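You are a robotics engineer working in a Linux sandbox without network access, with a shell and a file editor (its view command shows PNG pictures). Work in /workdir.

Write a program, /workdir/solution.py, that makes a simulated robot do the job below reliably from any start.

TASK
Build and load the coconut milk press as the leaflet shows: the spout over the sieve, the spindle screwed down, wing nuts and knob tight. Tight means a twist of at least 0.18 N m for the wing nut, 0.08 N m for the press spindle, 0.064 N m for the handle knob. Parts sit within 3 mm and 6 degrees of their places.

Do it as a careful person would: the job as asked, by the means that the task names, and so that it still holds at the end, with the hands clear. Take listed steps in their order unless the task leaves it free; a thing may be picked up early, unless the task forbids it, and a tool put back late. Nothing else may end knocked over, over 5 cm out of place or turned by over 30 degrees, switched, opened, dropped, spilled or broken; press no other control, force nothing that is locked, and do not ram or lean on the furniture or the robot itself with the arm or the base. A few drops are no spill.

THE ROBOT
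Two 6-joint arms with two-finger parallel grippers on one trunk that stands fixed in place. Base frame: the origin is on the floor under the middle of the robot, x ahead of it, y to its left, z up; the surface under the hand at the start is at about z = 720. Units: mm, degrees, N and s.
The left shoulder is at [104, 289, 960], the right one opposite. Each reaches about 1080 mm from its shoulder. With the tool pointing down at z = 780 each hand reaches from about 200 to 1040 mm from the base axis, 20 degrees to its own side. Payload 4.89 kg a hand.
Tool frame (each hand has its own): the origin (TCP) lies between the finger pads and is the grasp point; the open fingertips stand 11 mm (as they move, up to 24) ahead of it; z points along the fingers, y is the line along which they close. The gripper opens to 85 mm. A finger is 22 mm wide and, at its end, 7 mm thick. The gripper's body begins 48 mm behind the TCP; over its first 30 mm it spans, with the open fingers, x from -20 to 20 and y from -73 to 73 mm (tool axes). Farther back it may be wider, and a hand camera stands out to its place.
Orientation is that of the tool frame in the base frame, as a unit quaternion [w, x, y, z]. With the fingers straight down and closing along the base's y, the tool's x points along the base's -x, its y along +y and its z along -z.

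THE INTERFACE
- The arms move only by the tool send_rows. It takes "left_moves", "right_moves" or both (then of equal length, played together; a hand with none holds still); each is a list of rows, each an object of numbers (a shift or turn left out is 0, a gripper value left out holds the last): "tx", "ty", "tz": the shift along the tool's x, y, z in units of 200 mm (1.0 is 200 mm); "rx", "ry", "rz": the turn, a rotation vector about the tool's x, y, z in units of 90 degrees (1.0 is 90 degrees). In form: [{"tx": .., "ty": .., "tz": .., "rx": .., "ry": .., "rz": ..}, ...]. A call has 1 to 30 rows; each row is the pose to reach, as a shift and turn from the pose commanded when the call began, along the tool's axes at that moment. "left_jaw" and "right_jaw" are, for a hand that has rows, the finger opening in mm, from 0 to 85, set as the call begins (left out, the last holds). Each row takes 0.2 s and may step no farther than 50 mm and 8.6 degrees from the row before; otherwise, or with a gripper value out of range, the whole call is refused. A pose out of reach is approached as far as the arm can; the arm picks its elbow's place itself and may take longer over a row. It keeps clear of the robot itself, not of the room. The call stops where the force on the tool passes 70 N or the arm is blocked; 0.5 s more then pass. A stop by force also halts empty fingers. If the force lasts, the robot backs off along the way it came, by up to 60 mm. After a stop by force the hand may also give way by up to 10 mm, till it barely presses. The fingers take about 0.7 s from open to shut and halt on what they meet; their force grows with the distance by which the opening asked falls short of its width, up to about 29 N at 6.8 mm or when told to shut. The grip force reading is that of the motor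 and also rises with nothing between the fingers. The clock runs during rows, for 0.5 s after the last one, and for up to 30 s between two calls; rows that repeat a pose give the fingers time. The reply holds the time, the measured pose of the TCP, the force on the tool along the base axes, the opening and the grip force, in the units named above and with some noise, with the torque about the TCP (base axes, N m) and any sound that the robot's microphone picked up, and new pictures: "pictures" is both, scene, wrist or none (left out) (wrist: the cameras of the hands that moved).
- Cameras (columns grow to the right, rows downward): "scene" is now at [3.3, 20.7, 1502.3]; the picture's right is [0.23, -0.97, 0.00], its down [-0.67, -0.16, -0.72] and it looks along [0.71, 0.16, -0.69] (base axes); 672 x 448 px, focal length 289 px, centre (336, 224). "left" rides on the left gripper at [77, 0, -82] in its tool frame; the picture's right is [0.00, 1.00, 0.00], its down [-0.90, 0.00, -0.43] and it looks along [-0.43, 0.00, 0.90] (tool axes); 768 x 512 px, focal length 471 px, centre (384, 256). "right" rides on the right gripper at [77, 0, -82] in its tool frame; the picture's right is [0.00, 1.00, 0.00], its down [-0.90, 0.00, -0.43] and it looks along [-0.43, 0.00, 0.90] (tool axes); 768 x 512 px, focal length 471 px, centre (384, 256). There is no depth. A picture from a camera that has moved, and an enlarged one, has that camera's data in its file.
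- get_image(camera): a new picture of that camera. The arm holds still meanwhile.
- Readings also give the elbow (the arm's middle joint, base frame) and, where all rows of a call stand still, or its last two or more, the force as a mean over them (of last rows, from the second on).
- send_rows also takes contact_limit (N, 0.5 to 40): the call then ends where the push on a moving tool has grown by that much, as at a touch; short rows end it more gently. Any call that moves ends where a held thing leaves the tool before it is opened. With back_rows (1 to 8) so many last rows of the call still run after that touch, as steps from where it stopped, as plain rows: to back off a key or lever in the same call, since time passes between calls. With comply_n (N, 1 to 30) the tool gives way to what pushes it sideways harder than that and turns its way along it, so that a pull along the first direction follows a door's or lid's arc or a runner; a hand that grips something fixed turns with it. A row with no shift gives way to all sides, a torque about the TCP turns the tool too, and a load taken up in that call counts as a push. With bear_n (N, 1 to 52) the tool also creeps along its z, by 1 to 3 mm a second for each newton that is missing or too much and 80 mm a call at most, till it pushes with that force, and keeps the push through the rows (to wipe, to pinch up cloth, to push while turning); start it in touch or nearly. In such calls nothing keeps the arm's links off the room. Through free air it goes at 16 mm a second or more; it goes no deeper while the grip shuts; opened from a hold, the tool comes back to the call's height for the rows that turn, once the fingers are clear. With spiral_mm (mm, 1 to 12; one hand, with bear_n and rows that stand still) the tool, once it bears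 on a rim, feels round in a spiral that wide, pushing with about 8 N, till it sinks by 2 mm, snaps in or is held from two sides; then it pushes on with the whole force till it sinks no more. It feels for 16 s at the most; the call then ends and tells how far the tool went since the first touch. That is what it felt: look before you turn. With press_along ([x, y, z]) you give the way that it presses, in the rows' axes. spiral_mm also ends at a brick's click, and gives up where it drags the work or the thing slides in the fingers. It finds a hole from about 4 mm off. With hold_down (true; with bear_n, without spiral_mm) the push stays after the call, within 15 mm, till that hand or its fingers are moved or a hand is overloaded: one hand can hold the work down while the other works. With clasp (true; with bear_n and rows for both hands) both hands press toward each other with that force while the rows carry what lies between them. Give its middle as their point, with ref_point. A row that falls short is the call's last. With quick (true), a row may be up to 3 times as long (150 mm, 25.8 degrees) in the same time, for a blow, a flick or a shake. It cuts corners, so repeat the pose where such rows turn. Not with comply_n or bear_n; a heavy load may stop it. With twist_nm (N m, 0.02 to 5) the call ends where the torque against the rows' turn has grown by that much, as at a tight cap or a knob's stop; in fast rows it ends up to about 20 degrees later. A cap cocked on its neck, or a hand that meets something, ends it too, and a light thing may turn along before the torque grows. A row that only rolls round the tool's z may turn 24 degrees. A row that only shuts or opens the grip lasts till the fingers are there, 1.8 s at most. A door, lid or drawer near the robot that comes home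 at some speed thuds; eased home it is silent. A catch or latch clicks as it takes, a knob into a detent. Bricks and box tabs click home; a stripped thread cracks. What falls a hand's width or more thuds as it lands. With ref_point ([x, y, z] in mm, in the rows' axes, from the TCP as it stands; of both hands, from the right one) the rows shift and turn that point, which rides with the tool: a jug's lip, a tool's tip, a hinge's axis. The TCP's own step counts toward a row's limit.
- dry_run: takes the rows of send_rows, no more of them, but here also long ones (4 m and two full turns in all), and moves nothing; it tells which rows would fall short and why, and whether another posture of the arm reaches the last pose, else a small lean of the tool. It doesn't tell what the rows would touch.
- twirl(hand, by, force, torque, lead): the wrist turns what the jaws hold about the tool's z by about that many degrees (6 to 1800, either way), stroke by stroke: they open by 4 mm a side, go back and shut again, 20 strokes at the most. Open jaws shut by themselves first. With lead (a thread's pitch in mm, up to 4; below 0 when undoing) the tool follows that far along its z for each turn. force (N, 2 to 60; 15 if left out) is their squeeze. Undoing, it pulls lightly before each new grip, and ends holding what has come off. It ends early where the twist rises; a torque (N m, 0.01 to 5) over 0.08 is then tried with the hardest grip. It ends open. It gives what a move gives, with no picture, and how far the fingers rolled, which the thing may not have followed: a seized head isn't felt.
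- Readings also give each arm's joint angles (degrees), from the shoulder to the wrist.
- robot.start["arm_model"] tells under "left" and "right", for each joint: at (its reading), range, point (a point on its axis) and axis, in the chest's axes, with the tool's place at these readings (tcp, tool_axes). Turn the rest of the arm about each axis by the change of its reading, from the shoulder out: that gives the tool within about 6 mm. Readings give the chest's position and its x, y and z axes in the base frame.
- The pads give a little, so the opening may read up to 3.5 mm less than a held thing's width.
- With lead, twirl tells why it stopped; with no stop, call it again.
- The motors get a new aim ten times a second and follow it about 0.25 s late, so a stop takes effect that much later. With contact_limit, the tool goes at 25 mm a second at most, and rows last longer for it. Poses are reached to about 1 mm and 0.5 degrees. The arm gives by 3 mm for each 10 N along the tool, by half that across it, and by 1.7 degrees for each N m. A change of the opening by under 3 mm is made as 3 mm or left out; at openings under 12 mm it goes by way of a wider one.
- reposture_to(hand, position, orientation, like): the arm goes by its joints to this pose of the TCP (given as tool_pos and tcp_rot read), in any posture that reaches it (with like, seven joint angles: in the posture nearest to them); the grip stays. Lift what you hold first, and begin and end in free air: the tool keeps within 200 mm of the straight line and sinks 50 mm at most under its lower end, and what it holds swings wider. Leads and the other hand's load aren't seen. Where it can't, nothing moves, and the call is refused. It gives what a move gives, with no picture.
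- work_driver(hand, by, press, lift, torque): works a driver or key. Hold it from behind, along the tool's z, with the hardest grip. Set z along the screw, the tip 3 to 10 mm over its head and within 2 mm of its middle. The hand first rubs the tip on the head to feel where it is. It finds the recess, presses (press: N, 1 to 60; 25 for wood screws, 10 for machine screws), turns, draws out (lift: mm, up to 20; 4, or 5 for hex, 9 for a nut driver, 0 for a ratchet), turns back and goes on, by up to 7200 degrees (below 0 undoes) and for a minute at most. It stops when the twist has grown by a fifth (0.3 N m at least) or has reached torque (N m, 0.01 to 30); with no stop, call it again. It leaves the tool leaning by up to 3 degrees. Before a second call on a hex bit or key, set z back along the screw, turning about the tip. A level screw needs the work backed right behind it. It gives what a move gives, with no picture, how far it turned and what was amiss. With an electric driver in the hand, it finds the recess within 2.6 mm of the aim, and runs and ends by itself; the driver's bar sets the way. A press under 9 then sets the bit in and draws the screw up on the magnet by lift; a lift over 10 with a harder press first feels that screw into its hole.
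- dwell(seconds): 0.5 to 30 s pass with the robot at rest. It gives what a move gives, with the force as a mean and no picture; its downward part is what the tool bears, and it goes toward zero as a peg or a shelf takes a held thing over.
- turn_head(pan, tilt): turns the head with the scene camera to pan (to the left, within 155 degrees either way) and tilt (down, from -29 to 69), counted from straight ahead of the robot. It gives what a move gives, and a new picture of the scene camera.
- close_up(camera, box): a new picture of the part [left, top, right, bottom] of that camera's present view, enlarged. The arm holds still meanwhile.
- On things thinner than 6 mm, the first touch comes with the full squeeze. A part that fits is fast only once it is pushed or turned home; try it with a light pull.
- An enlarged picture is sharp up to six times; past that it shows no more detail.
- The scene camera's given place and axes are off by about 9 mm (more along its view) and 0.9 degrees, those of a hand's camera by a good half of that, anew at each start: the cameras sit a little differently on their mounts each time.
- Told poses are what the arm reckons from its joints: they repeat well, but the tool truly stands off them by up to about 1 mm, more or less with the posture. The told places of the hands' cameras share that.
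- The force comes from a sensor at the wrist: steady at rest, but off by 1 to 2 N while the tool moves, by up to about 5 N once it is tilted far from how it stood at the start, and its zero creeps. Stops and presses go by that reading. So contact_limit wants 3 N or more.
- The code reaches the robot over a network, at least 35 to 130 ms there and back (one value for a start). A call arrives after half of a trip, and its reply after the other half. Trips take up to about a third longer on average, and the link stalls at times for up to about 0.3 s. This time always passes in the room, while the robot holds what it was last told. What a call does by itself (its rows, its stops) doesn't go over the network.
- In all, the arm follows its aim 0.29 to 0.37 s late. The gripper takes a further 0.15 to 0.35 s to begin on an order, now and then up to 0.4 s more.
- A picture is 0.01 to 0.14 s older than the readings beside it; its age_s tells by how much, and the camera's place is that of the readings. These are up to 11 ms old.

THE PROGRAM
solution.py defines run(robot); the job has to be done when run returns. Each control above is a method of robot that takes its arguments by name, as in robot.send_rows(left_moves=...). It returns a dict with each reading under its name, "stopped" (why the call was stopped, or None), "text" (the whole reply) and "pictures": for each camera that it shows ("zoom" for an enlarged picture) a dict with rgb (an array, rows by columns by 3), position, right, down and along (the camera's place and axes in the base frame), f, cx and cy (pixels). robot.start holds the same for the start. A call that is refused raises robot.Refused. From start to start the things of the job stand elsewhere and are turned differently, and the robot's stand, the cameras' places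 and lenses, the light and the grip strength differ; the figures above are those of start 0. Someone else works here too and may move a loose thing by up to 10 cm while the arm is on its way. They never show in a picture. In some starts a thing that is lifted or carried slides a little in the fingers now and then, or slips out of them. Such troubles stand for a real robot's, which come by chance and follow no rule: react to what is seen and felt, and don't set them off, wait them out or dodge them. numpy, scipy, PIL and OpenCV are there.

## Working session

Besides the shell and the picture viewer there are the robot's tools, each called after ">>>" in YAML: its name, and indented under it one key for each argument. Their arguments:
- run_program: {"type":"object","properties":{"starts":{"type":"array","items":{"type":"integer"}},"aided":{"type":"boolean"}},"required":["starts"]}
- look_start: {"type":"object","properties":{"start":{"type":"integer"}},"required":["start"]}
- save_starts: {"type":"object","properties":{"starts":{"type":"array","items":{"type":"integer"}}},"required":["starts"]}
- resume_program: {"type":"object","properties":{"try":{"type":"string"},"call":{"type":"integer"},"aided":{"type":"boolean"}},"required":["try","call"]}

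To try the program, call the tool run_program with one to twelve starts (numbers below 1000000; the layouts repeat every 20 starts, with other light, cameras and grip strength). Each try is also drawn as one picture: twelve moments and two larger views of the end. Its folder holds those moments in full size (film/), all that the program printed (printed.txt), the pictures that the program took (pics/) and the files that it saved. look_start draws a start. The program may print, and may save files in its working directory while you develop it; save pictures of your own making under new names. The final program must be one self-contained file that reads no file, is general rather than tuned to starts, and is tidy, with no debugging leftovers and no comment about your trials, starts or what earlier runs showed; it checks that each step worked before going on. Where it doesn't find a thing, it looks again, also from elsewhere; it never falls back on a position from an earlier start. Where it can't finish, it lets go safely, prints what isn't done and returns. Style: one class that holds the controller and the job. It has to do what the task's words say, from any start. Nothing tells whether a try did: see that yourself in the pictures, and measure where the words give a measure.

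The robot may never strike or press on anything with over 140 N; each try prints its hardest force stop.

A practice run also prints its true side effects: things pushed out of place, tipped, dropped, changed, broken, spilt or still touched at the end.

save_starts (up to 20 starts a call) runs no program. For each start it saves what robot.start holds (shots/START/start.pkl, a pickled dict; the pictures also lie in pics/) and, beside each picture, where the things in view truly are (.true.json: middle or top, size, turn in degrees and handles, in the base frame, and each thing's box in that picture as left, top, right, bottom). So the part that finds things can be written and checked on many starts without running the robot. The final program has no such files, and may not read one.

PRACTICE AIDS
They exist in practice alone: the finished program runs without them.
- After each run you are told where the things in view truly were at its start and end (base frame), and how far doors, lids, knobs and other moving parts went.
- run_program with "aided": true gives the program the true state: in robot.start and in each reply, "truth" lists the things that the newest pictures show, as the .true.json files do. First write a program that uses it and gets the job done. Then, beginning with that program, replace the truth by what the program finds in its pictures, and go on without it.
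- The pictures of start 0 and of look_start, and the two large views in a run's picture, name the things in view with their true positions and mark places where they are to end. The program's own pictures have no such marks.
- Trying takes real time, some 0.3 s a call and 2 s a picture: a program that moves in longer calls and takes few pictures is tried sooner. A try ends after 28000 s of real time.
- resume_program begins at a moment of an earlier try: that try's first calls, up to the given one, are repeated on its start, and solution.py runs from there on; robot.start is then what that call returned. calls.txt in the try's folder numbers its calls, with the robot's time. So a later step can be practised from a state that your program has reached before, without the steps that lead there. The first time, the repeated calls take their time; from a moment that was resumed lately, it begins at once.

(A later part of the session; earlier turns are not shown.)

>>> run_program:
  starts: [20,21,22,23,24,25,26,27,28,32,35,38]
  aided: true

```text
start 20: the program crashed; ended at 5 s after 5 calls; force stops 0; side effects: none; picture: runs/021_start20/film.png
truly, at the start (base frame, mm): press stand middle [790.0, 154.0, 817.0], turned -176.0 degrees; catch beaker middle [698.0, 368.0, 742.0], turned -76.0 degrees; milk sieve middle [785.0, 389.0, 734.0], turned -76.0 degrees; drip pan middle [811.0, 545.0, 737.0], turned -76.0 degrees; strainer dish middle [869.0, 426.0, 733.0], turned -76.0 degrees; press cylinder middle [665.0, 530.0, 757.0], turned -76.0 degrees; coconut bundle middle [722.0, 456.0, 742.0], turned -76.0 degrees; wooden plunger middle [652.0, -54.0, 744.0], turned -86.0 degrees; cross beam middle [851.0, -117.0, 732.0], turned -86.0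 degrees; turning handle middle [789.0, -166.0, 729.0], turned -86.0 degrees; wing nut middle [738.0, -245.0, 734.0], turned -155.0 degrees; wing nut middle [669.0, -153.0, 734.0], turned -156.0 degrees; press spindle middle [736.0, -39.0, 765.0], turned -86.0 degrees; handle knob middle [626.0, -219.0, 733.0], turned 118.0 degrees; teal press tray middle [769.0, 473.0, 726.0], turned -76.0 degrees; teal spindle tray middle [746.0, -123.0, 733.0], turned -86.0 degrees
truly, at the end (base frame, mm): press stand middle [790.0, 154.0, 817.0], turned -176.0 degrees; catch beaker middle [698.0, 368.0, 742.0], turned -76.0 degrees; milk sieve middle [785.0, 389.0, 734.0], turned -76.0 degrees; drip pan middle [811.0, 545.0, 737.0], turned -76.0 degrees; strainer dish middle [869.0, 426.0, 733.0], turned -76.0 degrees; press cylinder middle [665.0, 530.0, 757.0], turned -76.0 degrees; coconut bundle middle [722.0, 456.0, 742.0], turned -76.0 degrees; wooden plunger middle [652.0, -54.0, 744.0], turned -86.0 degrees; cross beam middle [851.0, -117.0, 732.0], turned -86.0 degrees; turning handle middle [789.0, -166.0, 729.0], turned -86.0 degrees; wing nut middle [738.0, -245.0, 734.0], turned -155.0 degrees; wing nut middle [669.0, -153.0, 734.0], turned -156.0 degrees; press spindle middle [736.0, -39.0, 765.0], turned -86.0 degrees; handle knob middle [626.0, -219.0, 733.0], turned 118.0 degrees; teal press tray middle [769.0, 473.0, 726.0], turned -76.0 degrees
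Traceback (most recent call last):
  File "solution.py", line 109, in run
    k.move(hand, view(hand, c + np.r_[rng.normal(0, 10, 2), 0], 290, roll)); shot(f'stand{roll}', hand)
    ~~~~~~^^^^^^^^^^^^^^^^^^^^^^^^^^^^^^^^^^^^^^^^^^^^^^^^^^^^^^^^^^^^^^^^^
  File "solution.py", line 72, in move
    return self.play(hand, poses[1:] + poses[-1:], jaw, **opts)
           ~~~~~~~~~^^^^^^^^^^^^^^^^^^^^^^^^^^^^^^^^^^^^^^^^^^^
  File "solution.py", line 65, in play
    r = self.call('send_rows', **k)
  File "solution.py", line 24, in call
    r = getattr(self.robot, name)(**k)
Refused: row 5 steps farther than a row can; nothing moved

start 21: the program crashed; ended at 9 s after 7 calls; force stops 0; side effects: none; picture: runs/021_start21/film.png
truly, at the start (base frame, mm): press stand middle [757.0, 40.0, 817.0], turned 164.0 degrees; catch beaker middle [695.0, 280.0, 742.0], turned -99.0 degrees; milk sieve middle [784.0, 266.0, 734.0], turned -99.0 degrees; drip pan middle [917.0, 381.0, 738.0], turned 85.0 degrees; strainer dish middle [875.0, 268.0, 733.0], turned -99.0 degrees; press cylinder middle [726.0, 442.0, 757.0], turned -99.0 degrees; coconut bundle middle [751.0, 352.0, 742.0], turned -99.0 degrees; wooden plunger middle [708.0, -171.0, 744.0], turned -90.0 degrees; cross beam middle [903.0, -246.0, 732.0], turned -90.0 degrees; turning handle middle [794.0, -317.0, 729.0], turned -151.0 degrees; wing nut middle [731.0, -233.0, 734.0], turned 10.0 degrees; wing nut middle [690.0, -410.0, 730.0], turned 54.0 degrees; press spindle middle [793.0, -161.0, 765.0], turned -90.0 degrees; handle knob middle [853.0, -195.0, 733.0], turned -31.0 degrees; teal spindle tray middle [798.0, -246.0, 733.0], turned -90.0 degrees; teal press tray middle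 [801.0, 350.0, 726.0], turned -99.0 degrees
truly, at the end (base frame, mm): press stand middle [757.0, 40.0, 817.0], turned 164.0 degrees; catch beaker middle [695.0, 280.0, 742.0], turned -99.0 degrees; milk sieve middle [784.0, 266.0, 734.0], turned -99.0 degrees; drip pan middle [917.0, 381.0, 738.0], turned 85.0 degrees; strainer dish middle [875.0, 268.0, 733.0], turned -99.0 degrees; press cylinder middle [726.0, 442.0, 757.0], turned -99.0 degrees; coconut bundle middle [751.0, 352.0, 742.0], turned -99.0 degrees; wooden plunger middle [708.0, -171.0, 744.0], turned -90.0 degrees; cross beam middle [903.0, -246.0, 732.0], turned -90.0 degrees; turning handle middle [794.0, -317.0, 729.0], turned -151.0 degrees; wing nut middle [731.0, -233.0, 734.0], turned 10.0 degrees; wing nut middle [690.0, -410.0, 730.0], turned 54.0 degrees; press spindle middle [793.0, -161.0, 765.0], turned -90.0 degrees; handle knob middle [853.0, -195.0, 733.0], turned -31.0 degrees
stand-110 left t 8.5 err [-0.03 -0.15  0.  ] [ 0.08 -0.24 -0.15] roll, slack [-110.2   55.5] j [42.6, 110.2] None T [0.07, 0.01, 0.0] F [-0.2, -0.5, -0.3]
Traceback (most recent call last):
  File "solution.py", line 109, in run
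    k.move(hand, view(hand, c + np.r_[rng.normal(0, 10, 2), 0], 290, roll)); shot(f'stand{roll}', hand)
    ~~~~~~^^^^^^^^^^^^^^^^^^^^^^^^^^^^^^^^^^^^^^^^^^^^^^^^^^^^^^^^^^^^^^^^^
  File "solution.py", line 72, in move
    return self.play(hand, poses[1:] + poses[-1:], jaw, **opts)
           ~~~~~~~~~^^^^^^^^^^^^^^^^^^^^^^^^^^^^^^^^^^^^^^^^^^^
  File "solution.py", line 65, in play
    r = self.call('send_rows', **k)
  File "solution.py", line 24, in call
    r = getattr(self.robot, name)(**k)
Refused: row 1 steps farther than a row can; nothing moved

start 22: the program crashed; ended at 6 s after 5 calls; force stops 0; side effects: none; picture: runs/021_start22/film.png
truly, at the start (base frame, mm): press stand middle [802.0, 144.0, 817.0], turned -93.0 degrees; catch beaker middle [670.0, 363.0, 742.0], turned -95.0 degrees; milk sieve middle [760.0, 354.0, 734.0], turned -95.0 degrees; drip pan middle [836.0, 493.0, 737.0], turned -95.0 degrees; strainer dish middle [851.0, 361.0, 733.0], turned -95.0 degrees; press cylinder middle [692.0, 526.0, 757.0], turned -95.0 degrees; coconut bundle middle [722.0, 438.0, 742.0], turned -95.0 degrees; wooden plunger middle [658.0, -71.0, 744.0], turned -90.0 degrees; cross beam middle [868.0, -163.0, 732.0], turned -91.0 degrees; turning handle middle [788.0, -191.0, 729.0], turned -90.0 degrees; wing nut middle [725.0, -140.0, 734.0], turned -74.0 degrees; wing nut middle [614.0, -206.0, 734.0], turned -104.0 degrees; press spindle middle [743.0, -61.0, 765.0], turned -90.0 degrees; handle knob middle [739.0, -248.0, 733.0], turned -37.0 degrees; teal press tray middle [773.0, 438.0, 726.0], turned -95.0 degrees; teal spindle tray middle [748.0, -146.0, 733.0], turned -90.0 degrees
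truly, at the end (base frame, mm): press stand middle [802.0, 144.0, 817.0], turned -93.0 degrees; catch beaker middle [670.0, 363.0, 742.0], turned -95.0 degrees; milk sieve middle [760.0, 354.0, 734.0], turned -95.0 degrees; drip pan middle [836.0, 493.0, 737.0], turned -95.0 degrees; strainer dish middle [851.0, 361.0, 733.0], turned -95.0 degrees; press cylinder middle [692.0, 526.0, 757.0], turned -95.0 degrees; coconut bundle middle [722.0, 438.0, 742.0], turned -95.0 degrees; wooden plunger middle [658.0, -71.0, 744.0], turned -90.0 degrees; cross beam middle [868.0, -163.0, 732.0], turned -91.0 degrees; turning handle middle [788.0, -191.0, 729.0], turned -90.0 degrees; wing nut middle [725.0, -140.0, 734.0], turned -74.0 degrees; wing nut middle [614.0, -206.0, 734.0], turned -104.0 degrees; press spindle middle [743.0, -61.0, 765.0], turned -90.0 degrees; handle knob middle [739.0, -248.0, 733.0], turned -37.0 degrees; teal press tray middle [773.0, 438.0, 726.0], turned -95.0 degrees
Traceback (most recent call last):
  File "solution.py", line 109, in run
    k.move(hand, view(hand, c + np.r_[rng.normal(0, 10, 2), 0], 290, roll)); shot(f'stand{roll}', hand)
    ~~~~~~^^^^^^^^^^^^^^^^^^^^^^^^^^^^^^^^^^^^^^^^^^^^^^^^^^^^^^^^^^^^^^^^^
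  File "solution.py", line 72, in move
    return self.play(hand, poses[1:] + poses[-1:], jaw, **opts)
           ~~~~~~~~~^^^^^^^^^^^^^^^^^^^^^^^^^^^^^^^^^^^^^^^^^^^
  File "solution.py", line 65, in play
    r = self.call('send_rows', **k)
  File "solution.py", line 24, in call
    r = getattr(self.robot, name)(**k)
Refused: row 5 steps farther than a row can; nothing moved

start 23: the program crashed; ended at 9 s after 7 calls; force stops 0; side effects: none; picture: runs/021_start23/film.png
truly, at the start (base frame, mm): press stand middle [730.0, 40.0, 817.0], turned 177.0 degrees; catch beaker middle [685.0, 305.0, 742.0], turned -100.0 degrees; milk sieve middle [774.0, 289.0, 734.0], turned -100.0 degrees; drip pan middle [887.0, 425.0, 737.0], turned -51.0 degrees; strainer dish middle [865.0, 288.0, 733.0], turned -100.0 degrees; press cylinder middle [721.0, 466.0, 757.0], turned -100.0 degrees; coconut bundle middle [743.0, 376.0, 742.0], turned -100.0 degrees; wooden plunger middle [658.0, -171.0, 744.0], turned -90.0 degrees; cross beam middle [853.0, -246.0, 732.0], turned -90.0 degrees; turning handle middle [788.0, -291.0, 729.0], turned -90.0 degrees; wing nut middle [670.0, -298.0, 734.0], turned -58.0 degrees; wing nut middle [635.0, -359.0, 734.0], turned 101.0 degrees; press spindle middle [743.0, -161.0, 765.0], turned -90.0 degrees; handle knob middle [710.0, -402.0, 729.0], turned -161.0 degrees; teal press tray middle [794.0, 372.0, 726.0], turned -100.0 degrees; teal spindle tray middle [748.0, -246.0, 733.0], turned -90.0 degrees
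truly, at the end (base frame, mm): press stand middle [730.0, 40.0, 817.0], turned 177.0 degrees; catch beaker middle [685.0, 305.0, 742.0], turned -100.0 degrees; milk sieve middle [774.0, 289.0, 734.0], turned -100.0 degrees; drip pan middle [887.0, 425.0, 737.0], turned -51.0 degrees; strainer dish middle [865.0, 288.0, 733.0], turned -100.0 degrees; press cylinder middle [721.0, 466.0, 757.0], turned -100.0 degrees; coconut bundle middle [743.0, 376.0, 742.0], turned -100.0 degrees; wooden plunger middle [658.0, -171.0, 744.0], turned -90.0 degrees; cross beam middle [853.0, -246.0, 732.0], turned -90.0 degrees; turning handle middle [788.0, -291.0, 729.0], turned -90.0 degrees; wing nut middle [670.0, -298.0, 734.0], turned -58.0 degrees; wing nut middle [635.0, -359.0, 734.0], turned 101.0 degrees; press spindle middle [743.0, -161.0, 765.0], turned -90.0 degrees; handle knob middle [710.0, -402.0, 729.0], turned -161.0 degrees; press leaflet middle [1069.0, -26.0, 853.0], turned -98.0 degrees; teal spindle tray middle [748.0, -246.0, 733.0], turned -90.0 degrees
stand-110 left t 8.7 err [0.87 0.94 0.2 ] [-0.    0.    0.19] roll, slack [-109.9   65.1] j [46.0, 109.8] None T [0.08, -0.02, 0.01] F [-0.2, -0.6, -0.1]
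Traceback (most recent call last):
  File "solution.py", line 109, in run
    k.move(hand, view(hand, c + np.r_[rng.normal(0, 10, 2), 0], 290, roll)); shot(f'stand{roll}', hand)
    ~~~~~~^^^^^^^^^^^^^^^^^^^^^^^^^^^^^^^^^^^^^^^^^^^^^^^^^^^^^^^^^^^^^^^^^
  File "solution.py", line 72, in move
    return self.play(hand, poses[1:] + poses[-1:], jaw, **opts)
           ~~~~~~~~~^^^^^^^^^^^^^^^^^^^^^^^^^^^^^^^^^^^^^^^^^^^
  File "solution.py", line 65, in play
    r = self.call('send_rows', **k)
  File "solution.py", line 24, in call
    r = getattr(self.robot, name)(**k)
Refused: row 1 steps farther than a row can; nothing moved

start 24: the program crashed; ended at 21 s after 13 calls; force stops 0; side effects: none; picture: runs/021_start24/film.png
truly, at the start (base frame, mm): press stand middle [759.0, -62.0, 817.0], turned 11.0 degrees; catch beaker middle [685.0, 216.0, 742.0], turned -106.0 degrees; milk sieve middle [772.0, 191.0, 734.0], turned -106.0 degrees; drip pan middle [872.0, 313.0, 737.0], turned -106.0 degrees; strainer dish middle [862.0, 181.0, 733.0], turned -106.0 degrees; press cylinder middle [737.0, 373.0, 757.0], turned -106.0 degrees; coconut bundle middle [750.0, 280.0, 742.0], turned -106.0 degrees; wooden plunger middle [708.0, -271.0, 744.0], turned -90.0 degrees; cross beam middle [903.0, -346.0, 732.0], turned -90.0 degrees; turning handle middle [758.0, -511.0, 725.0], turned -179.0 degrees; wing nut middle [719.0, -384.0, 734.0], turned 158.0 degrees; wing nut middle [780.0, -309.0, 734.0], turned 179.0 degrees; press spindle middle [793.0, -261.0, 765.0], turned -90.0 degrees; handle knob middle [780.0, -441.0, 733.0], turned -153.0 degrees; teal spindle tray middle [798.0, -346.0, 733.0], turned -90.0 degrees
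truly, at the end (base frame, mm): press stand middle [759.0, -62.0, 817.0], turned 11.0 degrees; catch beaker middle [685.0, 216.0, 742.0], turned -106.0 degrees; milk sieve middle [772.0, 191.0, 734.0], turned -106.0 degrees; drip pan middle [872.0, 313.0, 737.0], turned -106.0 degrees; strainer dish middle [862.0, 181.0, 733.0], turned -106.0 degrees; press cylinder middle [737.0, 373.0, 757.0], turned -106.0 degrees; coconut bundle middle [750.0, 280.0, 742.0], turned -106.0 degrees; wooden plunger middle [708.0, -271.0, 744.0], turned -90.0 degrees; cross beam middle [903.0, -346.0, 732.0], turned -90.0 degrees; turning handle middle [758.0, -511.0, 725.0], turned -179.0 degrees; wing nut middle [719.0, -384.0, 734.0], turned 158.0 degrees; wing nut middle [780.0, -309.0, 734.0], turned 179.0 degrees; press spindle middle [793.0, -261.0, 765.0], turned -90.0 degrees; handle knob middle [780.0, -441.0, 733.0], turned -153.0 degrees; teal press tray middle [800.0, 271.0, 726.0], turned -106.0 degrees
stand-110 left t 8.5 err [ 0.2   0.06 -0.19] [-0.2  -0.21  0.11] roll, slack [-109.9   41.1] j [36.7, 109.9] None T [0.01, 0.08, -0.01] F [0.3, -0.1, 0.9]
stand0 left t 12.3 err [-0.06  0.51  0.  ] [ 0.15  0.11 -0.2 ] roll, slack [-0.1 43.1] j [37.4, 0.1] None T [-0.01, 0.13, -0.01] F [0.6, 0.0, 0.6]
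stand110 left t 16.1 err [-0.09  0.34 -0.18] [-0.3   0.06  0.04] roll, slack [110.   45.9] j [38.6, -110.1] None T [-0.03, -0.06, 0.0] F [-0.5, 0.0, 0.9]
tray0 left t 20.6 err [ 0.    0.46 -0.3 ] [ 0.34 -0.12 -0.08] roll, slack [1.000e-01 1.346e+02] j [66.8, 0.0] None T [0.07, 0.04, 0.01] F [0.4, -0.5, 0.2]
Traceback (most recent call last):
  File "solution.py", line 112, in run
    k.move(hand, view(hand, mid + np.r_[rng.normal(0, 30, 2), 0], 260, rng.uniform(-150, 150))); shot('tray1', hand)
    ~~~~~~^^^^^^^^^^^^^^^^^^^^^^^^^^^^^^^^^^^^^^^^^^^^^^^^^^^^^^^^^^^^^^^^^^^^^^^^^^^^^^^^^^^^^
  File "solution.py", line 72, in move
    return self.play(hand, poses[1:] + poses[-1:], jaw, **opts)
           ~~~~~~~~~^^^^^^^^^^^^^^^^^^^^^^^^^^^^^^^^^^^^^^^^^^^
  File "solution.py", line 65, in play
    r = self.call('send_rows', **k)
  File "solution.py", line 24, in call
    r = getattr(self.robot, name)(**k)
Refused: row 1 steps farther than a row can; nothing moved

start 25: the program crashed; ended at 5 s after 5 calls; force stops 0; side effects: none; picture: runs/021_start25/film.png
truly, at the start (base frame, mm): press stand middle [826.0, 147.0, 817.0], turned 165.0 degrees; catch beaker middle [667.0, 382.0, 742.0], turned -85.0 degrees; milk sieve middle [757.0, 390.0, 734.0], turned -85.0 degrees; drip pan middle [807.0, 540.0, 737.0], turned -85.0 degrees; strainer dish middle [845.0, 413.0, 733.0], turned -85.0 degrees; press cylinder middle [660.0, 547.0, 757.0], turned -85.0 degrees; coconut bundle middle [705.0, 465.0, 742.0], turned -85.0 degrees; wooden plunger middle [658.0, -71.0, 744.0], turned -90.0 degrees; cross beam middle [853.0, -146.0, 732.0], turned -90.0 degrees; turning handle middle [762.0, -250.0, 729.0], turned -2.0 degrees; wing nut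 middle [681.0, -171.0, 734.0], turned -73.0 degrees; wing nut middle [787.0, -92.0, 734.0], turned -64.0 degrees; press spindle middle [743.0, -61.0, 765.0], turned -90.0 degrees; handle knob middle [727.0, -308.0, 729.0], turned -142.0 degrees; teal press tray middle [754.0, 475.0, 726.0], turned -85.0 degrees; teal spindle tray middle [748.0, -146.0, 733.0], turned -90.0 degrees
truly, at the end (base frame, mm): press stand middle [826.0, 147.0, 817.0], turned 165.0 degrees; catch beaker middle [667.0, 382.0, 742.0], turned -85.0 degrees; milk sieve middle [757.0, 390.0, 734.0], turned -85.0 degrees; drip pan middle [807.0, 540.0, 737.0], turned -85.0 degrees; strainer dish middle [845.0, 413.0, 733.0], turned -85.0 degrees; press cylinder middle [660.0, 547.0, 757.0], turned -85.0 degrees; coconut bundle middle [705.0, 465.0, 742.0], turned -85.0 degrees; wooden plunger middle [658.0, -71.0, 744.0], turned -90.0 degrees; cross beam middle [853.0, -146.0, 732.0], turned -90.0 degrees; turning handle middle [762.0, -250.0, 729.0], turned -2.0 degrees; wing nut middle [681.0, -171.0, 734.0], turned -73.0 degrees; wing nut middle [787.0, -92.0, 734.0], turned -64.0 degrees; press spindle middle [743.0, -61.0, 765.0], turned -90.0 degrees; handle knob middle [727.0, -308.0, 729.0], turned -142.0 degrees; teal press tray middle [754.0, 475.0, 726.0], turned -85.0 degrees
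Traceback (most recent call last):
  File "solution.py", line 109, in run
    k.move(hand, view(hand, c + np.r_[rng.normal(0, 10, 2), 0], 290, roll)); shot(f'stand{roll}', hand)
    ~~~~~~^^^^^^^^^^^^^^^^^^^^^^^^^^^^^^^^^^^^^^^^^^^^^^^^^^^^^^^^^^^^^^^^^
  File "solution.py", line 72, in move
    return self.play(hand, poses[1:] + poses[-1:], jaw, **opts)
           ~~~~~~~~~^^^^^^^^^^^^^^^^^^^^^^^^^^^^^^^^^^^^^^^^^^^
  File "solution.py", line 65, in play
    r = self.call('send_rows', **k)
  File "solution.py", line 24, in call
    r = getattr(self.robot, name)(**k)
Refused: row 4 steps farther than a row can; nothing moved

start 26: the program crashed; ended at 9 s after 7 calls; force stops 0; side effects: none; picture: runs/021_start26/film.png
truly, at the start (base frame, mm): press stand middle [748.0, -22.0, 817.0], turned -176.0 degrees; catch beaker middle [618.0, 232.0, 742.0], turned -101.0 degrees; milk sieve middle [706.0, 215.0, 734.0], turned -101.0 degrees; drip pan middle [796.0, 344.0, 737.0], turned -101.0 degrees; strainer dish middle [797.0, 212.0, 733.0], turned -101.0 degrees; press cylinder middle [657.0, 393.0, 757.0], turned -101.0 degrees; coconut bundle middle [677.0, 302.0, 742.0], turned -101.0 degrees; wooden plunger middle [614.0, -218.0, 744.0], turned -89.0 degrees; cross beam middle [810.0, -291.0, 732.0], turned -89.0 degrees; turning handle middle [724.0, -390.0, 729.0], turned 168.0 degrees; wing nut middle [576.0, -450.0, 730.0], turned 35.0 degrees; wing nut middle [669.0, -293.0, 734.0], turned -89.0 degrees; press spindle middle [699.0, -207.0, 765.0], turned -89.0 degrees; handle knob middle [628.0, -384.0, 733.0], turned -93.0 degrees; teal press tray middle [727.0, 297.0, 726.0], turned -101.0 degrees; teal spindle tray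 middle [705.0, -292.0, 733.0], turned -89.0 degrees
truly, at the end (base frame, mm): press stand middle [748.0, -22.0, 817.0], turned -176.0 degrees; catch beaker middle [618.0, 232.0, 742.0], turned -101.0 degrees; milk sieve middle [706.0, 215.0, 734.0], turned -101.0 degrees; drip pan middle [796.0, 344.0, 737.0], turned -101.0 degrees; strainer dish middle [797.0, 212.0, 733.0], turned -101.0 degrees; press cylinder middle [657.0, 393.0, 757.0], turned -101.0 degrees; coconut bundle middle [677.0, 302.0, 742.0], turned -101.0 degrees; wooden plunger middle [614.0, -218.0, 744.0], turned -89.0 degrees; cross beam middle [810.0, -291.0, 732.0], turned -89.0 degrees; turning handle middle [724.0, -390.0, 729.0], turned 168.0 degrees; wing nut middle [576.0, -450.0, 730.0], turned 35.0 degrees; wing nut middle [669.0, -293.0, 734.0], turned -89.0 degrees; press spindle middle [699.0, -207.0, 765.0], turned -89.0 degrees; handle knob middle [628.0, -384.0, 733.0], turned -93.0 degrees; press leaflet middle [1058.0, 23.0, 853.0], turned -79.0 degrees; teal spindle tray middle [705.0, -292.0, 733.0], turned -89.0 degrees
stand-110 left t 8.7 err [ 0.29 -0.04  0.5 ] [-0.16  0.01  0.15] roll, slack [-109.9   39.2] j [35.9, 109.9] None T [-0.03, 0.13, 0.02] F [0.9, 0.3, 0.5]
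Traceback (most recent call last):
  File "solution.py", line 109, in run
    k.move(hand, view(hand, c + np.r_[rng.normal(0, 10, 2), 0], 290, roll)); shot(f'stand{roll}', hand)
    ~~~~~~^^^^^^^^^^^^^^^^^^^^^^^^^^^^^^^^^^^^^^^^^^^^^^^^^^^^^^^^^^^^^^^^^
  File "solution.py", line 72, in move
    return self.play(hand, poses[1:] + poses[-1:], jaw, **opts)
           ~~~~~~~~~^^^^^^^^^^^^^^^^^^^^^^^^^^^^^^^^^^^^^^^^^^^
  File "solution.py", line 65, in play
    r = self.call('send_rows', **k)
  File "solution.py", line 24, in call
    r = getattr(self.robot, name)(**k)
Refused: row 1 steps farther than a row can; nothing moved

start 27: the program crashed; ended at 11 s after 9 calls; force stops 0; side effects: none; picture: runs/021_start27/film.png
truly, at the start (base frame, mm): press stand middle [718.0, 54.0, 817.0], turned 168.0 degrees; catch beaker middle [609.0, 270.0, 742.0], turned -86.0 degrees; milk sieve middle [699.0, 276.0, 734.0], turned -86.0 degrees; drip pan middle [752.0, 425.0, 737.0], turned -86.0 degrees; strainer dish middle [788.0, 297.0, 733.0], turned -86.0 degrees; press cylinder middle [605.0, 435.0, 757.0], turned -86.0 degrees; coconut bundle middle [648.0, 353.0, 742.0], turned -86.0 degrees; wooden plunger middle [629.0, -160.0, 744.0], turned -105.0 degrees; cross beam middle [798.0, -281.0, 732.0], turned -105.0 degrees; turning handle middle [730.0, -271.0, 729.0], turned -128.0 degrees; wing nut middle [647.0, -224.0, 734.0], turned 0.0 degrees; wing nut middle [697.0, -383.0, 734.0], turned 173.0 degrees; press spindle middle [713.0, -171.0, 765.0], turned -105.0 degrees; handle knob middle [570.0, -218.0, 733.0], turned -115.0 degrees; teal press tray middle [698.0, 361.0, 726.0], turned -86.0 degrees; teal spindle tray middle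 [697.0, -255.0, 733.0], turned -105.0 degrees
truly, at the end (base frame, mm): press stand middle [718.0, 54.0, 817.0], turned 168.0 degrees; catch beaker middle [609.0, 270.0, 742.0], turned -86.0 degrees; milk sieve middle [699.0, 276.0, 734.0], turned -86.0 degrees; drip pan middle [752.0, 425.0, 737.0], turned -86.0 degrees; strainer dish middle [788.0, 297.0, 733.0], turned -86.0 degrees; press cylinder middle [605.0, 435.0, 757.0], turned -86.0 degrees; coconut bundle middle [648.0, 353.0, 742.0], turned -86.0 degrees; wooden plunger middle [629.0, -160.0, 744.0], turned -105.0 degrees; cross beam middle [798.0, -281.0, 732.0], turned -105.0 degrees; turning handle middle [730.0, -271.0, 729.0], turned -128.0 degrees; wing nut middle [647.0, -224.0, 734.0], turned 0.0 degrees; wing nut middle [697.0, -383.0, 734.0], turned 173.0 degrees; press spindle middle [713.0, -171.0, 765.0], turned -105.0 degrees; handle knob middle [570.0, -218.0, 733.0], turned -115.0 degrees; press leaflet middle [1070.0, 66.0, 853.0], turned -111.0 degrees; teal spindle tray middle [697.0, -255.0, 733.0], turned -105.0 degrees
stand-110 left t 8.6 err [0.09 0.62 0.3 ] [-0.08 -0.08  0.16] roll, slack [-109.9   64.7] j [46.2, 109.9] None T [-0.08, 0.01, 0.01] F [0.0, 0.6, 0.3]
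stand0 left t 10.7 err [-0.15  0.21 -0.2 ] [ 0.09 -0.13 -0.09] roll, slack [-0.  68.3] j [47.2, 0.1] None T [-0.02, -0.04, 0.02] F [-0.2, 0.3, 0.2]
Traceback (most recent call last):
  File "solution.py", line 109, in run
    k.move(hand, view(hand, c + np.r_[rng.normal(0, 10, 2), 0], 290, roll)); shot(f'stand{roll}', hand)
    ~~~~~~^^^^^^^^^^^^^^^^^^^^^^^^^^^^^^^^^^^^^^^^^^^^^^^^^^^^^^^^^^^^^^^^^
  File "solution.py", line 72, in move
    return self.play(hand, poses[1:] + poses[-1:], jaw, **opts)
           ~~~~~~~~~^^^^^^^^^^^^^^^^^^^^^^^^^^^^^^^^^^^^^^^^^^^
  File "solution.py", line 65, in play
    r = self.call('send_rows', **k)
  File "solution.py", line 24, in call
    r = getattr(self.robot, name)(**k)
Refused: row 1 steps farther than a row can; nothing moved

start 28: the program crashed; ended at 22 s after 13 calls; force stops 0; side effects: none; picture: runs/021_start28/film.png
truly, at the start (base frame, mm): press stand middle [832.0, -57.0, 817.0], turned -81.0 degrees; catch beaker middle [707.0, 220.0, 742.0], turned -107.0 degrees; milk sieve middle [794.0, 194.0, 734.0], turned -107.0 degrees; drip pan middle [896.0, 315.0, 737.0], turned -107.0 degrees; strainer dish middle [884.0, 182.0, 733.0], turned -107.0 degrees; press cylinder middle [761.0, 376.0, 757.0], turned -107.0 degrees; coconut bundle middle [773.0, 283.0, 742.0], turned -107.0 degrees; wooden plunger middle [693.0, -277.0, 744.0], turned -88.0 degrees; cross beam middle [890.0, -346.0, 732.0], turned -88.0 degrees; turning handle middle [767.0, -438.0, 729.0], turned 148.0 degrees; wing nut middle [663.0, -396.0, 734.0], turned 3.0 degrees; wing nut middle [741.0, -346.0, 734.0], turned -173.0 degrees; press spindle middle [777.0, -265.0, 765.0], turned -88.0 degrees; handle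 knob middle [693.0, -342.0, 733.0], turned 178.0 degrees; teal spindle tray middle [785.0, -349.0, 733.0], turned -88.0 degrees; teal press tray middle [823.0, 274.0, 726.0], turned -107.0 degrees
truly, at the end (base frame, mm): press stand middle [832.0, -57.0, 817.0], turned -81.0 degrees; catch beaker middle [707.0, 220.0, 742.0], turned -107.0 degrees; milk sieve middle [794.0, 194.0, 734.0], turned -107.0 degrees; drip pan middle [896.0, 315.0, 737.0], turned -107.0 degrees; strainer dish middle [884.0, 182.0, 733.0], turned -107.0 degrees; press cylinder middle [761.0, 376.0, 757.0], turned -107.0 degrees; coconut bundle middle [773.0, 283.0, 742.0], turned -107.0 degrees; wooden plunger middle [693.0, -277.0, 744.0], turned -88.0 degrees; cross beam middle [890.0, -346.0, 732.0], turned -88.0 degrees; turning handle middle [767.0, -438.0, 729.0], turned 148.0 degrees; wing nut middle [663.0, -396.0, 734.0], turned 3.0 degrees; wing nut middle [741.0, -346.0, 734.0], turned -173.0 degrees; press spindle middle [777.0, -265.0, 765.0], turned -88.0 degrees; handle knob middle [693.0, -342.0, 733.0], turned 178.0 degrees; teal press tray middle [823.0, 274.0, 726.0], turned -107.0 degrees
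stand-110 left t 9.5 err [0.45 0.18 1.05] [-0.1   0.27  0.3 ] roll, slack [-109.6   30. ] j [31.1, 109.8] None T [-0.02, 0.01, 0.01] F [0.0, 0.2, 0.6]
stand0 left t 13.5 err [-0.21  0.15  0.06] [-0.04  0.07 -0.25] roll, slack [-0.3 36.5] j [34.5, 0.2] None T [0.03, 0.02, 0.01] F [0.0, -0.2, 0.3]
stand110 left t 17.3 err [ 0.48 -0.03  0.55] [ 0.12 -0.18 -0.08] roll, slack [110.   41.9] j [36.9, -110.0] None T [0.06, -0.07, 0.02] F [-0.6, -0.4, 0.8]
tray0 left t 21.6 err [-0.53  0.49  0.2 ] [ 0.23 -0.   -0.19] roll, slack [-1.000e-01  1.144e+02] j [61.4, 0.1] None T [0.1, 0.01, 0.0] F [0.0, -0.7, 1.3]
Traceback (most recent call last):
  File "solution.py", line 112, in run
    k.move(hand, view(hand, mid + np.r_[rng.normal(0, 30, 2), 0], 260, rng.uniform(-150, 150))); shot('tray1', hand)
    ~~~~~~^^^^^^^^^^^^^^^^^^^^^^^^^^^^^^^^^^^^^^^^^^^^^^^^^^^^^^^^^^^^^^^^^^^^^^^^^^^^^^^^^^^^^
  File "solution.py", line 72, in move
    return self.play(hand, poses[1:] + poses[-1:], jaw, **opts)
           ~~~~~~~~~^^^^^^^^^^^^^^^^^^^^^^^^^^^^^^^^^^^^^^^^^^^
  File "solution.py", line 65, in play
    r = self.call('send_rows', **k)
  File "solution.py", line 24, in call
    r = getattr(self.robot, name)(**k)
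Refused: row 1 steps farther than a row can; nothing moved

start 32: the program crashed; ended at 21 s after 13 calls; force stops 0; side effects: none; picture: runs/021_start32/film.png
truly, at the start (base frame, mm): press stand middle [860.0, 3.0, 817.0], turned -97.0 degrees; catch beaker middle [698.0, 200.0, 742.0], turned -88.0 degrees; milk sieve middle [788.0, 204.0, 734.0], turned -88.0 degrees; drip pan middle [845.0, 351.0, 737.0], turned -88.0 degrees; strainer dish middle [877.0, 223.0, 733.0], turned -88.0 degrees; press cylinder middle [698.0, 365.0, 757.0], turned -88.0 degrees; coconut bundle middle [740.0, 282.0, 742.0], turned -88.0 degrees; wooden plunger middle [715.0, -211.0, 744.0], turned -95.0 degrees; cross beam middle [903.0, -301.0, 732.0], turned -95.0 degrees; turning handle middle [823.0, -352.0, 729.0], turned 60.0 degrees; wing nut middle [667.0, -294.0, 734.0], turned -143.0 degrees; wing nut middle [711.0, -411.0, 734.0], turned 17.0 degrees; press spindle middle [800.0, -208.0, 765.0], turned -95.0 degrees; handle knob middle [789.0, -253.0, 733.0], turned 160.0 degrees; teal spindle tray middle [799.0, -293.0, 733.0], turned -95.0 degrees; teal press tray middle [789.0, 289.0, 726.0], turned -88.0 degrees
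truly, at the end (base frame, mm): press stand middle [860.0, 3.0, 817.0], turned -97.0 degrees; catch beaker middle [698.0, 200.0, 742.0], turned -88.0 degrees; milk sieve middle [788.0, 204.0, 734.0], turned -88.0 degrees; drip pan middle [845.0, 351.0, 737.0], turned -88.0 degrees; strainer dish middle [877.0, 223.0, 733.0], turned -88.0 degrees; press cylinder middle [698.0, 365.0, 757.0], turned -88.0 degrees; coconut bundle middle [740.0, 282.0, 742.0], turned -88.0 degrees; wooden plunger middle [715.0, -211.0, 744.0], turned -95.0 degrees; cross beam middle [903.0, -301.0, 732.0], turned -95.0 degrees; turning handle middle [823.0, -352.0, 729.0], turned 60.0 degrees; wing nut middle [667.0, -294.0, 734.0], turned -143.0 degrees; wing nut middle [711.0, -411.0, 734.0], turned 17.0 degrees; press spindle middle [800.0, -208.0, 765.0], turned -95.0 degrees; handle knob middle [789.0, -253.0, 733.0], turned 160.0 degrees; teal press tray middle [789.0, 289.0, 726.0], turned -88.0 degrees
stand-110 left t 9.1 err [ 0.04 -0.5   0.  ] [-0.13 -0.22 -0.02] roll, slack [-110.    36.9] j [34.7, 110.1] None T [-0.09, 0.01, 0.01] F [0.0, 0.4, 0.1]
stand0 left t 12.9 err [-0.6  -0.09  0.02] [-0.01  0.07  0.03] roll, slack [ 0.  32.5] j [32.4, 0.1] None T [-0.07, -0.01, 0.02] F [-0.2, 0.2, -0.3]
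stand110 left t 16.7 err [ 0.54  0.03 -0.36] [ 0.14 -0.    0.08] roll, slack [110.1  38. ] j [35.1, -110.1] None T [-0.09, -0.05, 0.01] F [-0.4, 0.4, -0.5]
tray0 left t 21.0 err [-0.34 -0.16 -0.4 ] [-0.23  0.   -0.06] roll, slack [ -0.2 140.1] j [68.2, 0.1] None T [-0.04, -0.03, 0.01] F [-0.1, 0.1, -0.2]
Traceback (most recent call last):
  File "solution.py", line 112, in run
    k.move(hand, view(hand, mid + np.r_[rng.normal(0, 30, 2), 0], 260, rng.uniform(-150, 150))); shot('tray1', hand)
    ~~~~~~^^^^^^^^^^^^^^^^^^^^^^^^^^^^^^^^^^^^^^^^^^^^^^^^^^^^^^^^^^^^^^^^^^^^^^^^^^^^^^^^^^^^^
  File "solution.py", line 72, in move
    return self.play(hand, poses[1:] + poses[-1:], jaw, **opts)
           ~~~~~~~~~^^^^^^^^^^^^^^^^^^^^^^^^^^^^^^^^^^^^^^^^^^^
  File "solution.py", line 65, in play
    r = self.call('send_rows', **k)
  File "solution.py", line 24, in call
    r = getattr(self.robot, name)(**k)
Refused: row 1 steps farther than a row can; nothing moved

start 35: the program crashed; ended at 9 s after 7 calls; force stops 0; side effects: none; picture: runs/021_start35/film.png
truly, at the start (base frame, mm): press stand middle [687.0, -20.0, 817.0], turned -91.0 degrees; catch beaker middle [530.0, 234.0, 742.0], turned -98.0 degrees; milk sieve middle [619.0, 222.0, 734.0], turned -98.0 degrees; drip pan middle [697.0, 363.0, 737.0], turned -9.0 degrees; strainer dish middle [711.0, 224.0, 733.0], turned -98.0 degrees; press cylinder middle [560.0, 397.0, 757.0], turned -98.0 degrees; coconut bundle middle [586.0, 307.0, 742.0], turned -98.0 degrees; wooden plunger middle [558.0, -224.0, 744.0], turned -91.0 degrees; cross beam middle [752.0, -302.0, 732.0], turned -91.0 degrees; turning handle middle [689.0, -270.0, 729.0], turned 85.0 degrees; wing nut middle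 [630.0, -293.0, 734.0], turned -163.0 degrees; wing nut middle [515.0, -342.0, 735.0], turned 166.0 degrees; press spindle middle [643.0, -215.0, 765.0], turned -91.0 degrees; handle knob middle [613.0, -398.0, 733.0], turned 117.0 degrees; teal press tray middle [636.0, 306.0, 726.0], turned -98.0 degrees; teal spindle tray middle [647.0, -300.0, 733.0], turned -91.0 degrees
truly, at the end (base frame, mm): press stand middle [687.0, -20.0, 817.0], turned -91.0 degrees; catch beaker middle [530.0, 234.0, 742.0], turned -98.0 degrees; milk sieve middle [619.0, 222.0, 734.0], turned -98.0 degrees; drip pan middle [697.0, 363.0, 737.0], turned -9.0 degrees; strainer dish middle [711.0, 224.0, 733.0], turned -98.0 degrees; press cylinder middle [560.0, 397.0, 757.0], turned -98.0 degrees; coconut bundle middle [586.0, 307.0, 742.0], turned -98.0 degrees; wooden plunger middle [558.0, -224.0, 744.0], turned -91.0 degrees; cross beam middle [752.0, -302.0, 732.0], turned -91.0 degrees; turning handle middle [689.0, -270.0, 729.0], turned 85.0 degrees; wing nut middle [630.0, -293.0, 734.0], turned -163.0 degrees; wing nut middle [515.0, -342.0, 735.0], turned 166.0 degrees; press spindle middle [643.0, -215.0, 765.0], turned -91.0 degrees; handle knob middle [613.0, -398.0, 733.0], turned 117.0 degrees; press leaflet middle [954.0, 23.0, 853.0], turned -86.0 degrees; teal spindle tray middle [647.0, -300.0, 733.0], turned -91.0 degrees
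stand-110 left t 9.1 err [ 0.46  0.16 -0.3 ] [-0.08  0.08  0.17] roll, slack [-109.8   68. ] j [47.1, 109.8] None T [-0.03, 0.07, -0.02] F [0.5, 0.2, -0.4]
Traceback (most recent call last):
  File "solution.py", line 109, in run
    k.move(hand, view(hand, c + np.r_[rng.normal(0, 10, 2), 0], 290, roll)); shot(f'stand{roll}', hand)
    ~~~~~~^^^^^^^^^^^^^^^^^^^^^^^^^^^^^^^^^^^^^^^^^^^^^^^^^^^^^^^^^^^^^^^^^
  File "solution.py", line 72, in move
    return self.play(hand, poses[1:] + poses[-1:], jaw, **opts)
           ~~~~~~~~~^^^^^^^^^^^^^^^^^^^^^^^^^^^^^^^^^^^^^^^^^^^
  File "solution.py", line 65, in play
    r = self.call('send_rows', **k)
  File "solution.py", line 24, in call
    r = getattr(self.robot, name)(**k)
Refused: row 1 steps farther than a row can; nothing moved

start 38: the program crashed; ended at 20 s after 13 calls; force stops 0; side effects: none; picture: runs/021_start38/film.png
truly, at the start (base frame, mm): press stand middle [920.0, 84.0, 817.0], turned 91.0 degrees; catch beaker middle [726.0, 337.0, 742.0], turned -97.0 degrees; milk sieve middle [815.0, 326.0, 734.0], turned -97.0 degrees; drip pan middle [894.0, 463.0, 737.0], turned -97.0 degrees; strainer dish middle [906.0, 331.0, 733.0], turned -97.0 degrees; press cylinder middle [751.0, 500.0, 757.0], turned -97.0 degrees; coconut bundle middle [779.0, 411.0, 742.0], turned -97.0 degrees; wooden plunger middle [758.0, -121.0, 744.0], turned -90.0 degrees; cross beam middle [949.0, -167.0, 732.0], turned -92.0 degrees; turning handle middle [845.0, -354.0, 725.0], turned -175.0 degrees; wing nut middle [801.0, -271.0, 734.0], turned -6.0 degrees; press spindle middle [843.0, -111.0, 765.0], turned -90.0 degrees; handle knob middle [816.0, -219.0, 733.0], turned -15.0 degrees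; teal press tray middle [830.0, 410.0, 726.0], turned -97.0 degrees
truly, at the end (base frame, mm): press stand middle [920.0, 84.0, 817.0], turned 91.0 degrees; catch beaker middle [726.0, 337.0, 742.0], turned -97.0 degrees; milk sieve middle [815.0, 326.0, 734.0], turned -97.0 degrees; drip pan middle [894.0, 463.0, 737.0], turned -97.0 degrees; strainer dish middle [906.0, 331.0, 733.0], turned -97.0 degrees; press cylinder middle [751.0, 500.0, 757.0], turned -97.0 degrees; coconut bundle middle [779.0, 411.0, 742.0], turned -97.0 degrees; wooden plunger middle [758.0, -121.0, 744.0], turned -90.0 degrees; cross beam middle [949.0, -167.0, 732.0], turned -92.0 degrees; turning handle middle [845.0, -354.0, 725.0], turned -175.0 degrees; wing nut middle [801.0, -271.0, 734.0], turned -6.0 degrees; wing nut middle [744.0, -307.0, 734.0], turned 147.0 degrees; press spindle middle [843.0, -111.0, 765.0], turned -90.0 degrees; handle knob middle [816.0, -219.0, 733.0], turned -15.0 degrees; teal press tray middle [830.0, 410.0, 726.0], turned -97.0 degrees
stand-110 left t 7.5 err [ 0.54 -0.23 -0.35] [0.09 0.04 0.03] roll, slack [-110.    47.8] j [39.3, 109.9] None T [-0.02, 0.0, 0.0] F [0.1, 0.1, -0.2]
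stand0 left t 11.4 err [-0.32 -0.18  0.24] [ 0.17 -0.04 -0.05] roll, slack [-0.  47.3] j [39.1, 0.1] None T [-0.07, -0.05, -0.01] F [-0.3, 0.6, -0.4]
stand110 left t 15.3 err [-0.14  0.61 -0.53] [ 0.12  0.04 -0.23] roll, slack [109.7  41.1] j [36.3, -109.7] None T [0.05, -0.05, 0.01] F [0.0, -0.4, -0.6]
tray0 left t 19.6 err [-0.33 -0.13 -0.6 ] [ 0.02 -0.23 -0.07] roll, slack [-1.000e-01  1.215e+02] j [63.2, 0.1] None T [0.05, -0.03, 0.0] F [-0.1, -0.3, 0.4]
Traceback (most recent call last):
  File "solution.py", line 112, in run
    k.move(hand, view(hand, mid + np.r_[rng.normal(0, 30, 2), 0], 260, rng.uniform(-150, 150))); shot('tray1', hand)
    ~~~~~~^^^^^^^^^^^^^^^^^^^^^^^^^^^^^^^^^^^^^^^^^^^^^^^^^^^^^^^^^^^^^^^^^^^^^^^^^^^^^^^^^^^^^
  File "solution.py", line 72, in move
    return self.play(hand, poses[1:] + poses[-1:], jaw, **opts)
           ~~~~~~~~~^^^^^^^^^^^^^^^^^^^^^^^^^^^^^^^^^^^^^^^^^^^
  File "solution.py", line 65, in play
    r = self.call('send_rows', **k)
  File "solution.py", line 24, in call
    r = getattr(self.robot, name)(**k)
Refused: row 1 steps farther than a row can; nothing moved
```

```bash
cd /workdir; ls runs | tail -12; cat runs/*_start32/printed.txt | cut -c1-200
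```

```text
021_start20
021_start21
021_start22
021_start23
021_start24
021_start25
021_start26
021_start27
021_start28
021_start32
021_start35
021_start38
stand-110 left t 9.1 err [ 0.04 -0.5   0.  ] [-0.13 -0.22 -0.02] roll, slack [-110.    36.9] j [34.7, 110.1] None T [-0.09, 0.01, 0.01] F [0.0, 0.4, 0.1]
stand0 left t 12.9 err [-0.6  -0.09  0.02] [-0.01  0.07  0.03] roll, slack [ 0.  32.5] j [32.4, 0.1] None T [-0.07, -0.01, 0.02] F [-0.2, 0.2, -0.3]
stand110 left t 16.7 err [ 0.54  0.03 -0.36] [ 0.14 -0.    0.08] roll, slack [110.1  38. ] j [35.1, -110.1] None T [-0.09, -0.05, 0.01] F [-0.4, 0.4, -0.5]
tray0 left t 21.0 err [-0.34 -0.16 -0.4 ] [-0.23  0.   -0.06] roll, slack [ -0.2 140.1] j [68.2, 0.1] None T [-0.04, -0.03, 0.01] F [-0.1, 0.1, -0.2]
Traceback (most recent call last):
  File "solution.py", line 112, in run
    k.move(hand, view(hand, mid + np.r_[rng.normal(0, 30, 2), 0], 260, rng.uniform(-150, 150))); shot('tray1', hand)
    ~~~~~~^^^^^^^^^^^^^^^^^^^^^^^^^^^^^^^^^^^^^^^^^^^^^^^^^^^^^^^^^^^^^^^^^^^^^^^^^^^^^^^^^^^^^
  File "solution.py", line 72, in move
    return self.play(hand, poses[1:] + poses[-1:], jaw, **opts)
           ~~~~~~~~~^^^^^^^^^^^^^^^^^^^^^^^^^^^^^^^^^^^^^^^^^^^
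  File "solution.py", line 65, in play
    r = self.call('send_rows', **k)
  File "solution.py", line 24, in call
    r = getattr(self.robot, name)(**k)
Refused: row 1 steps farther than a row can; nothing moved
```

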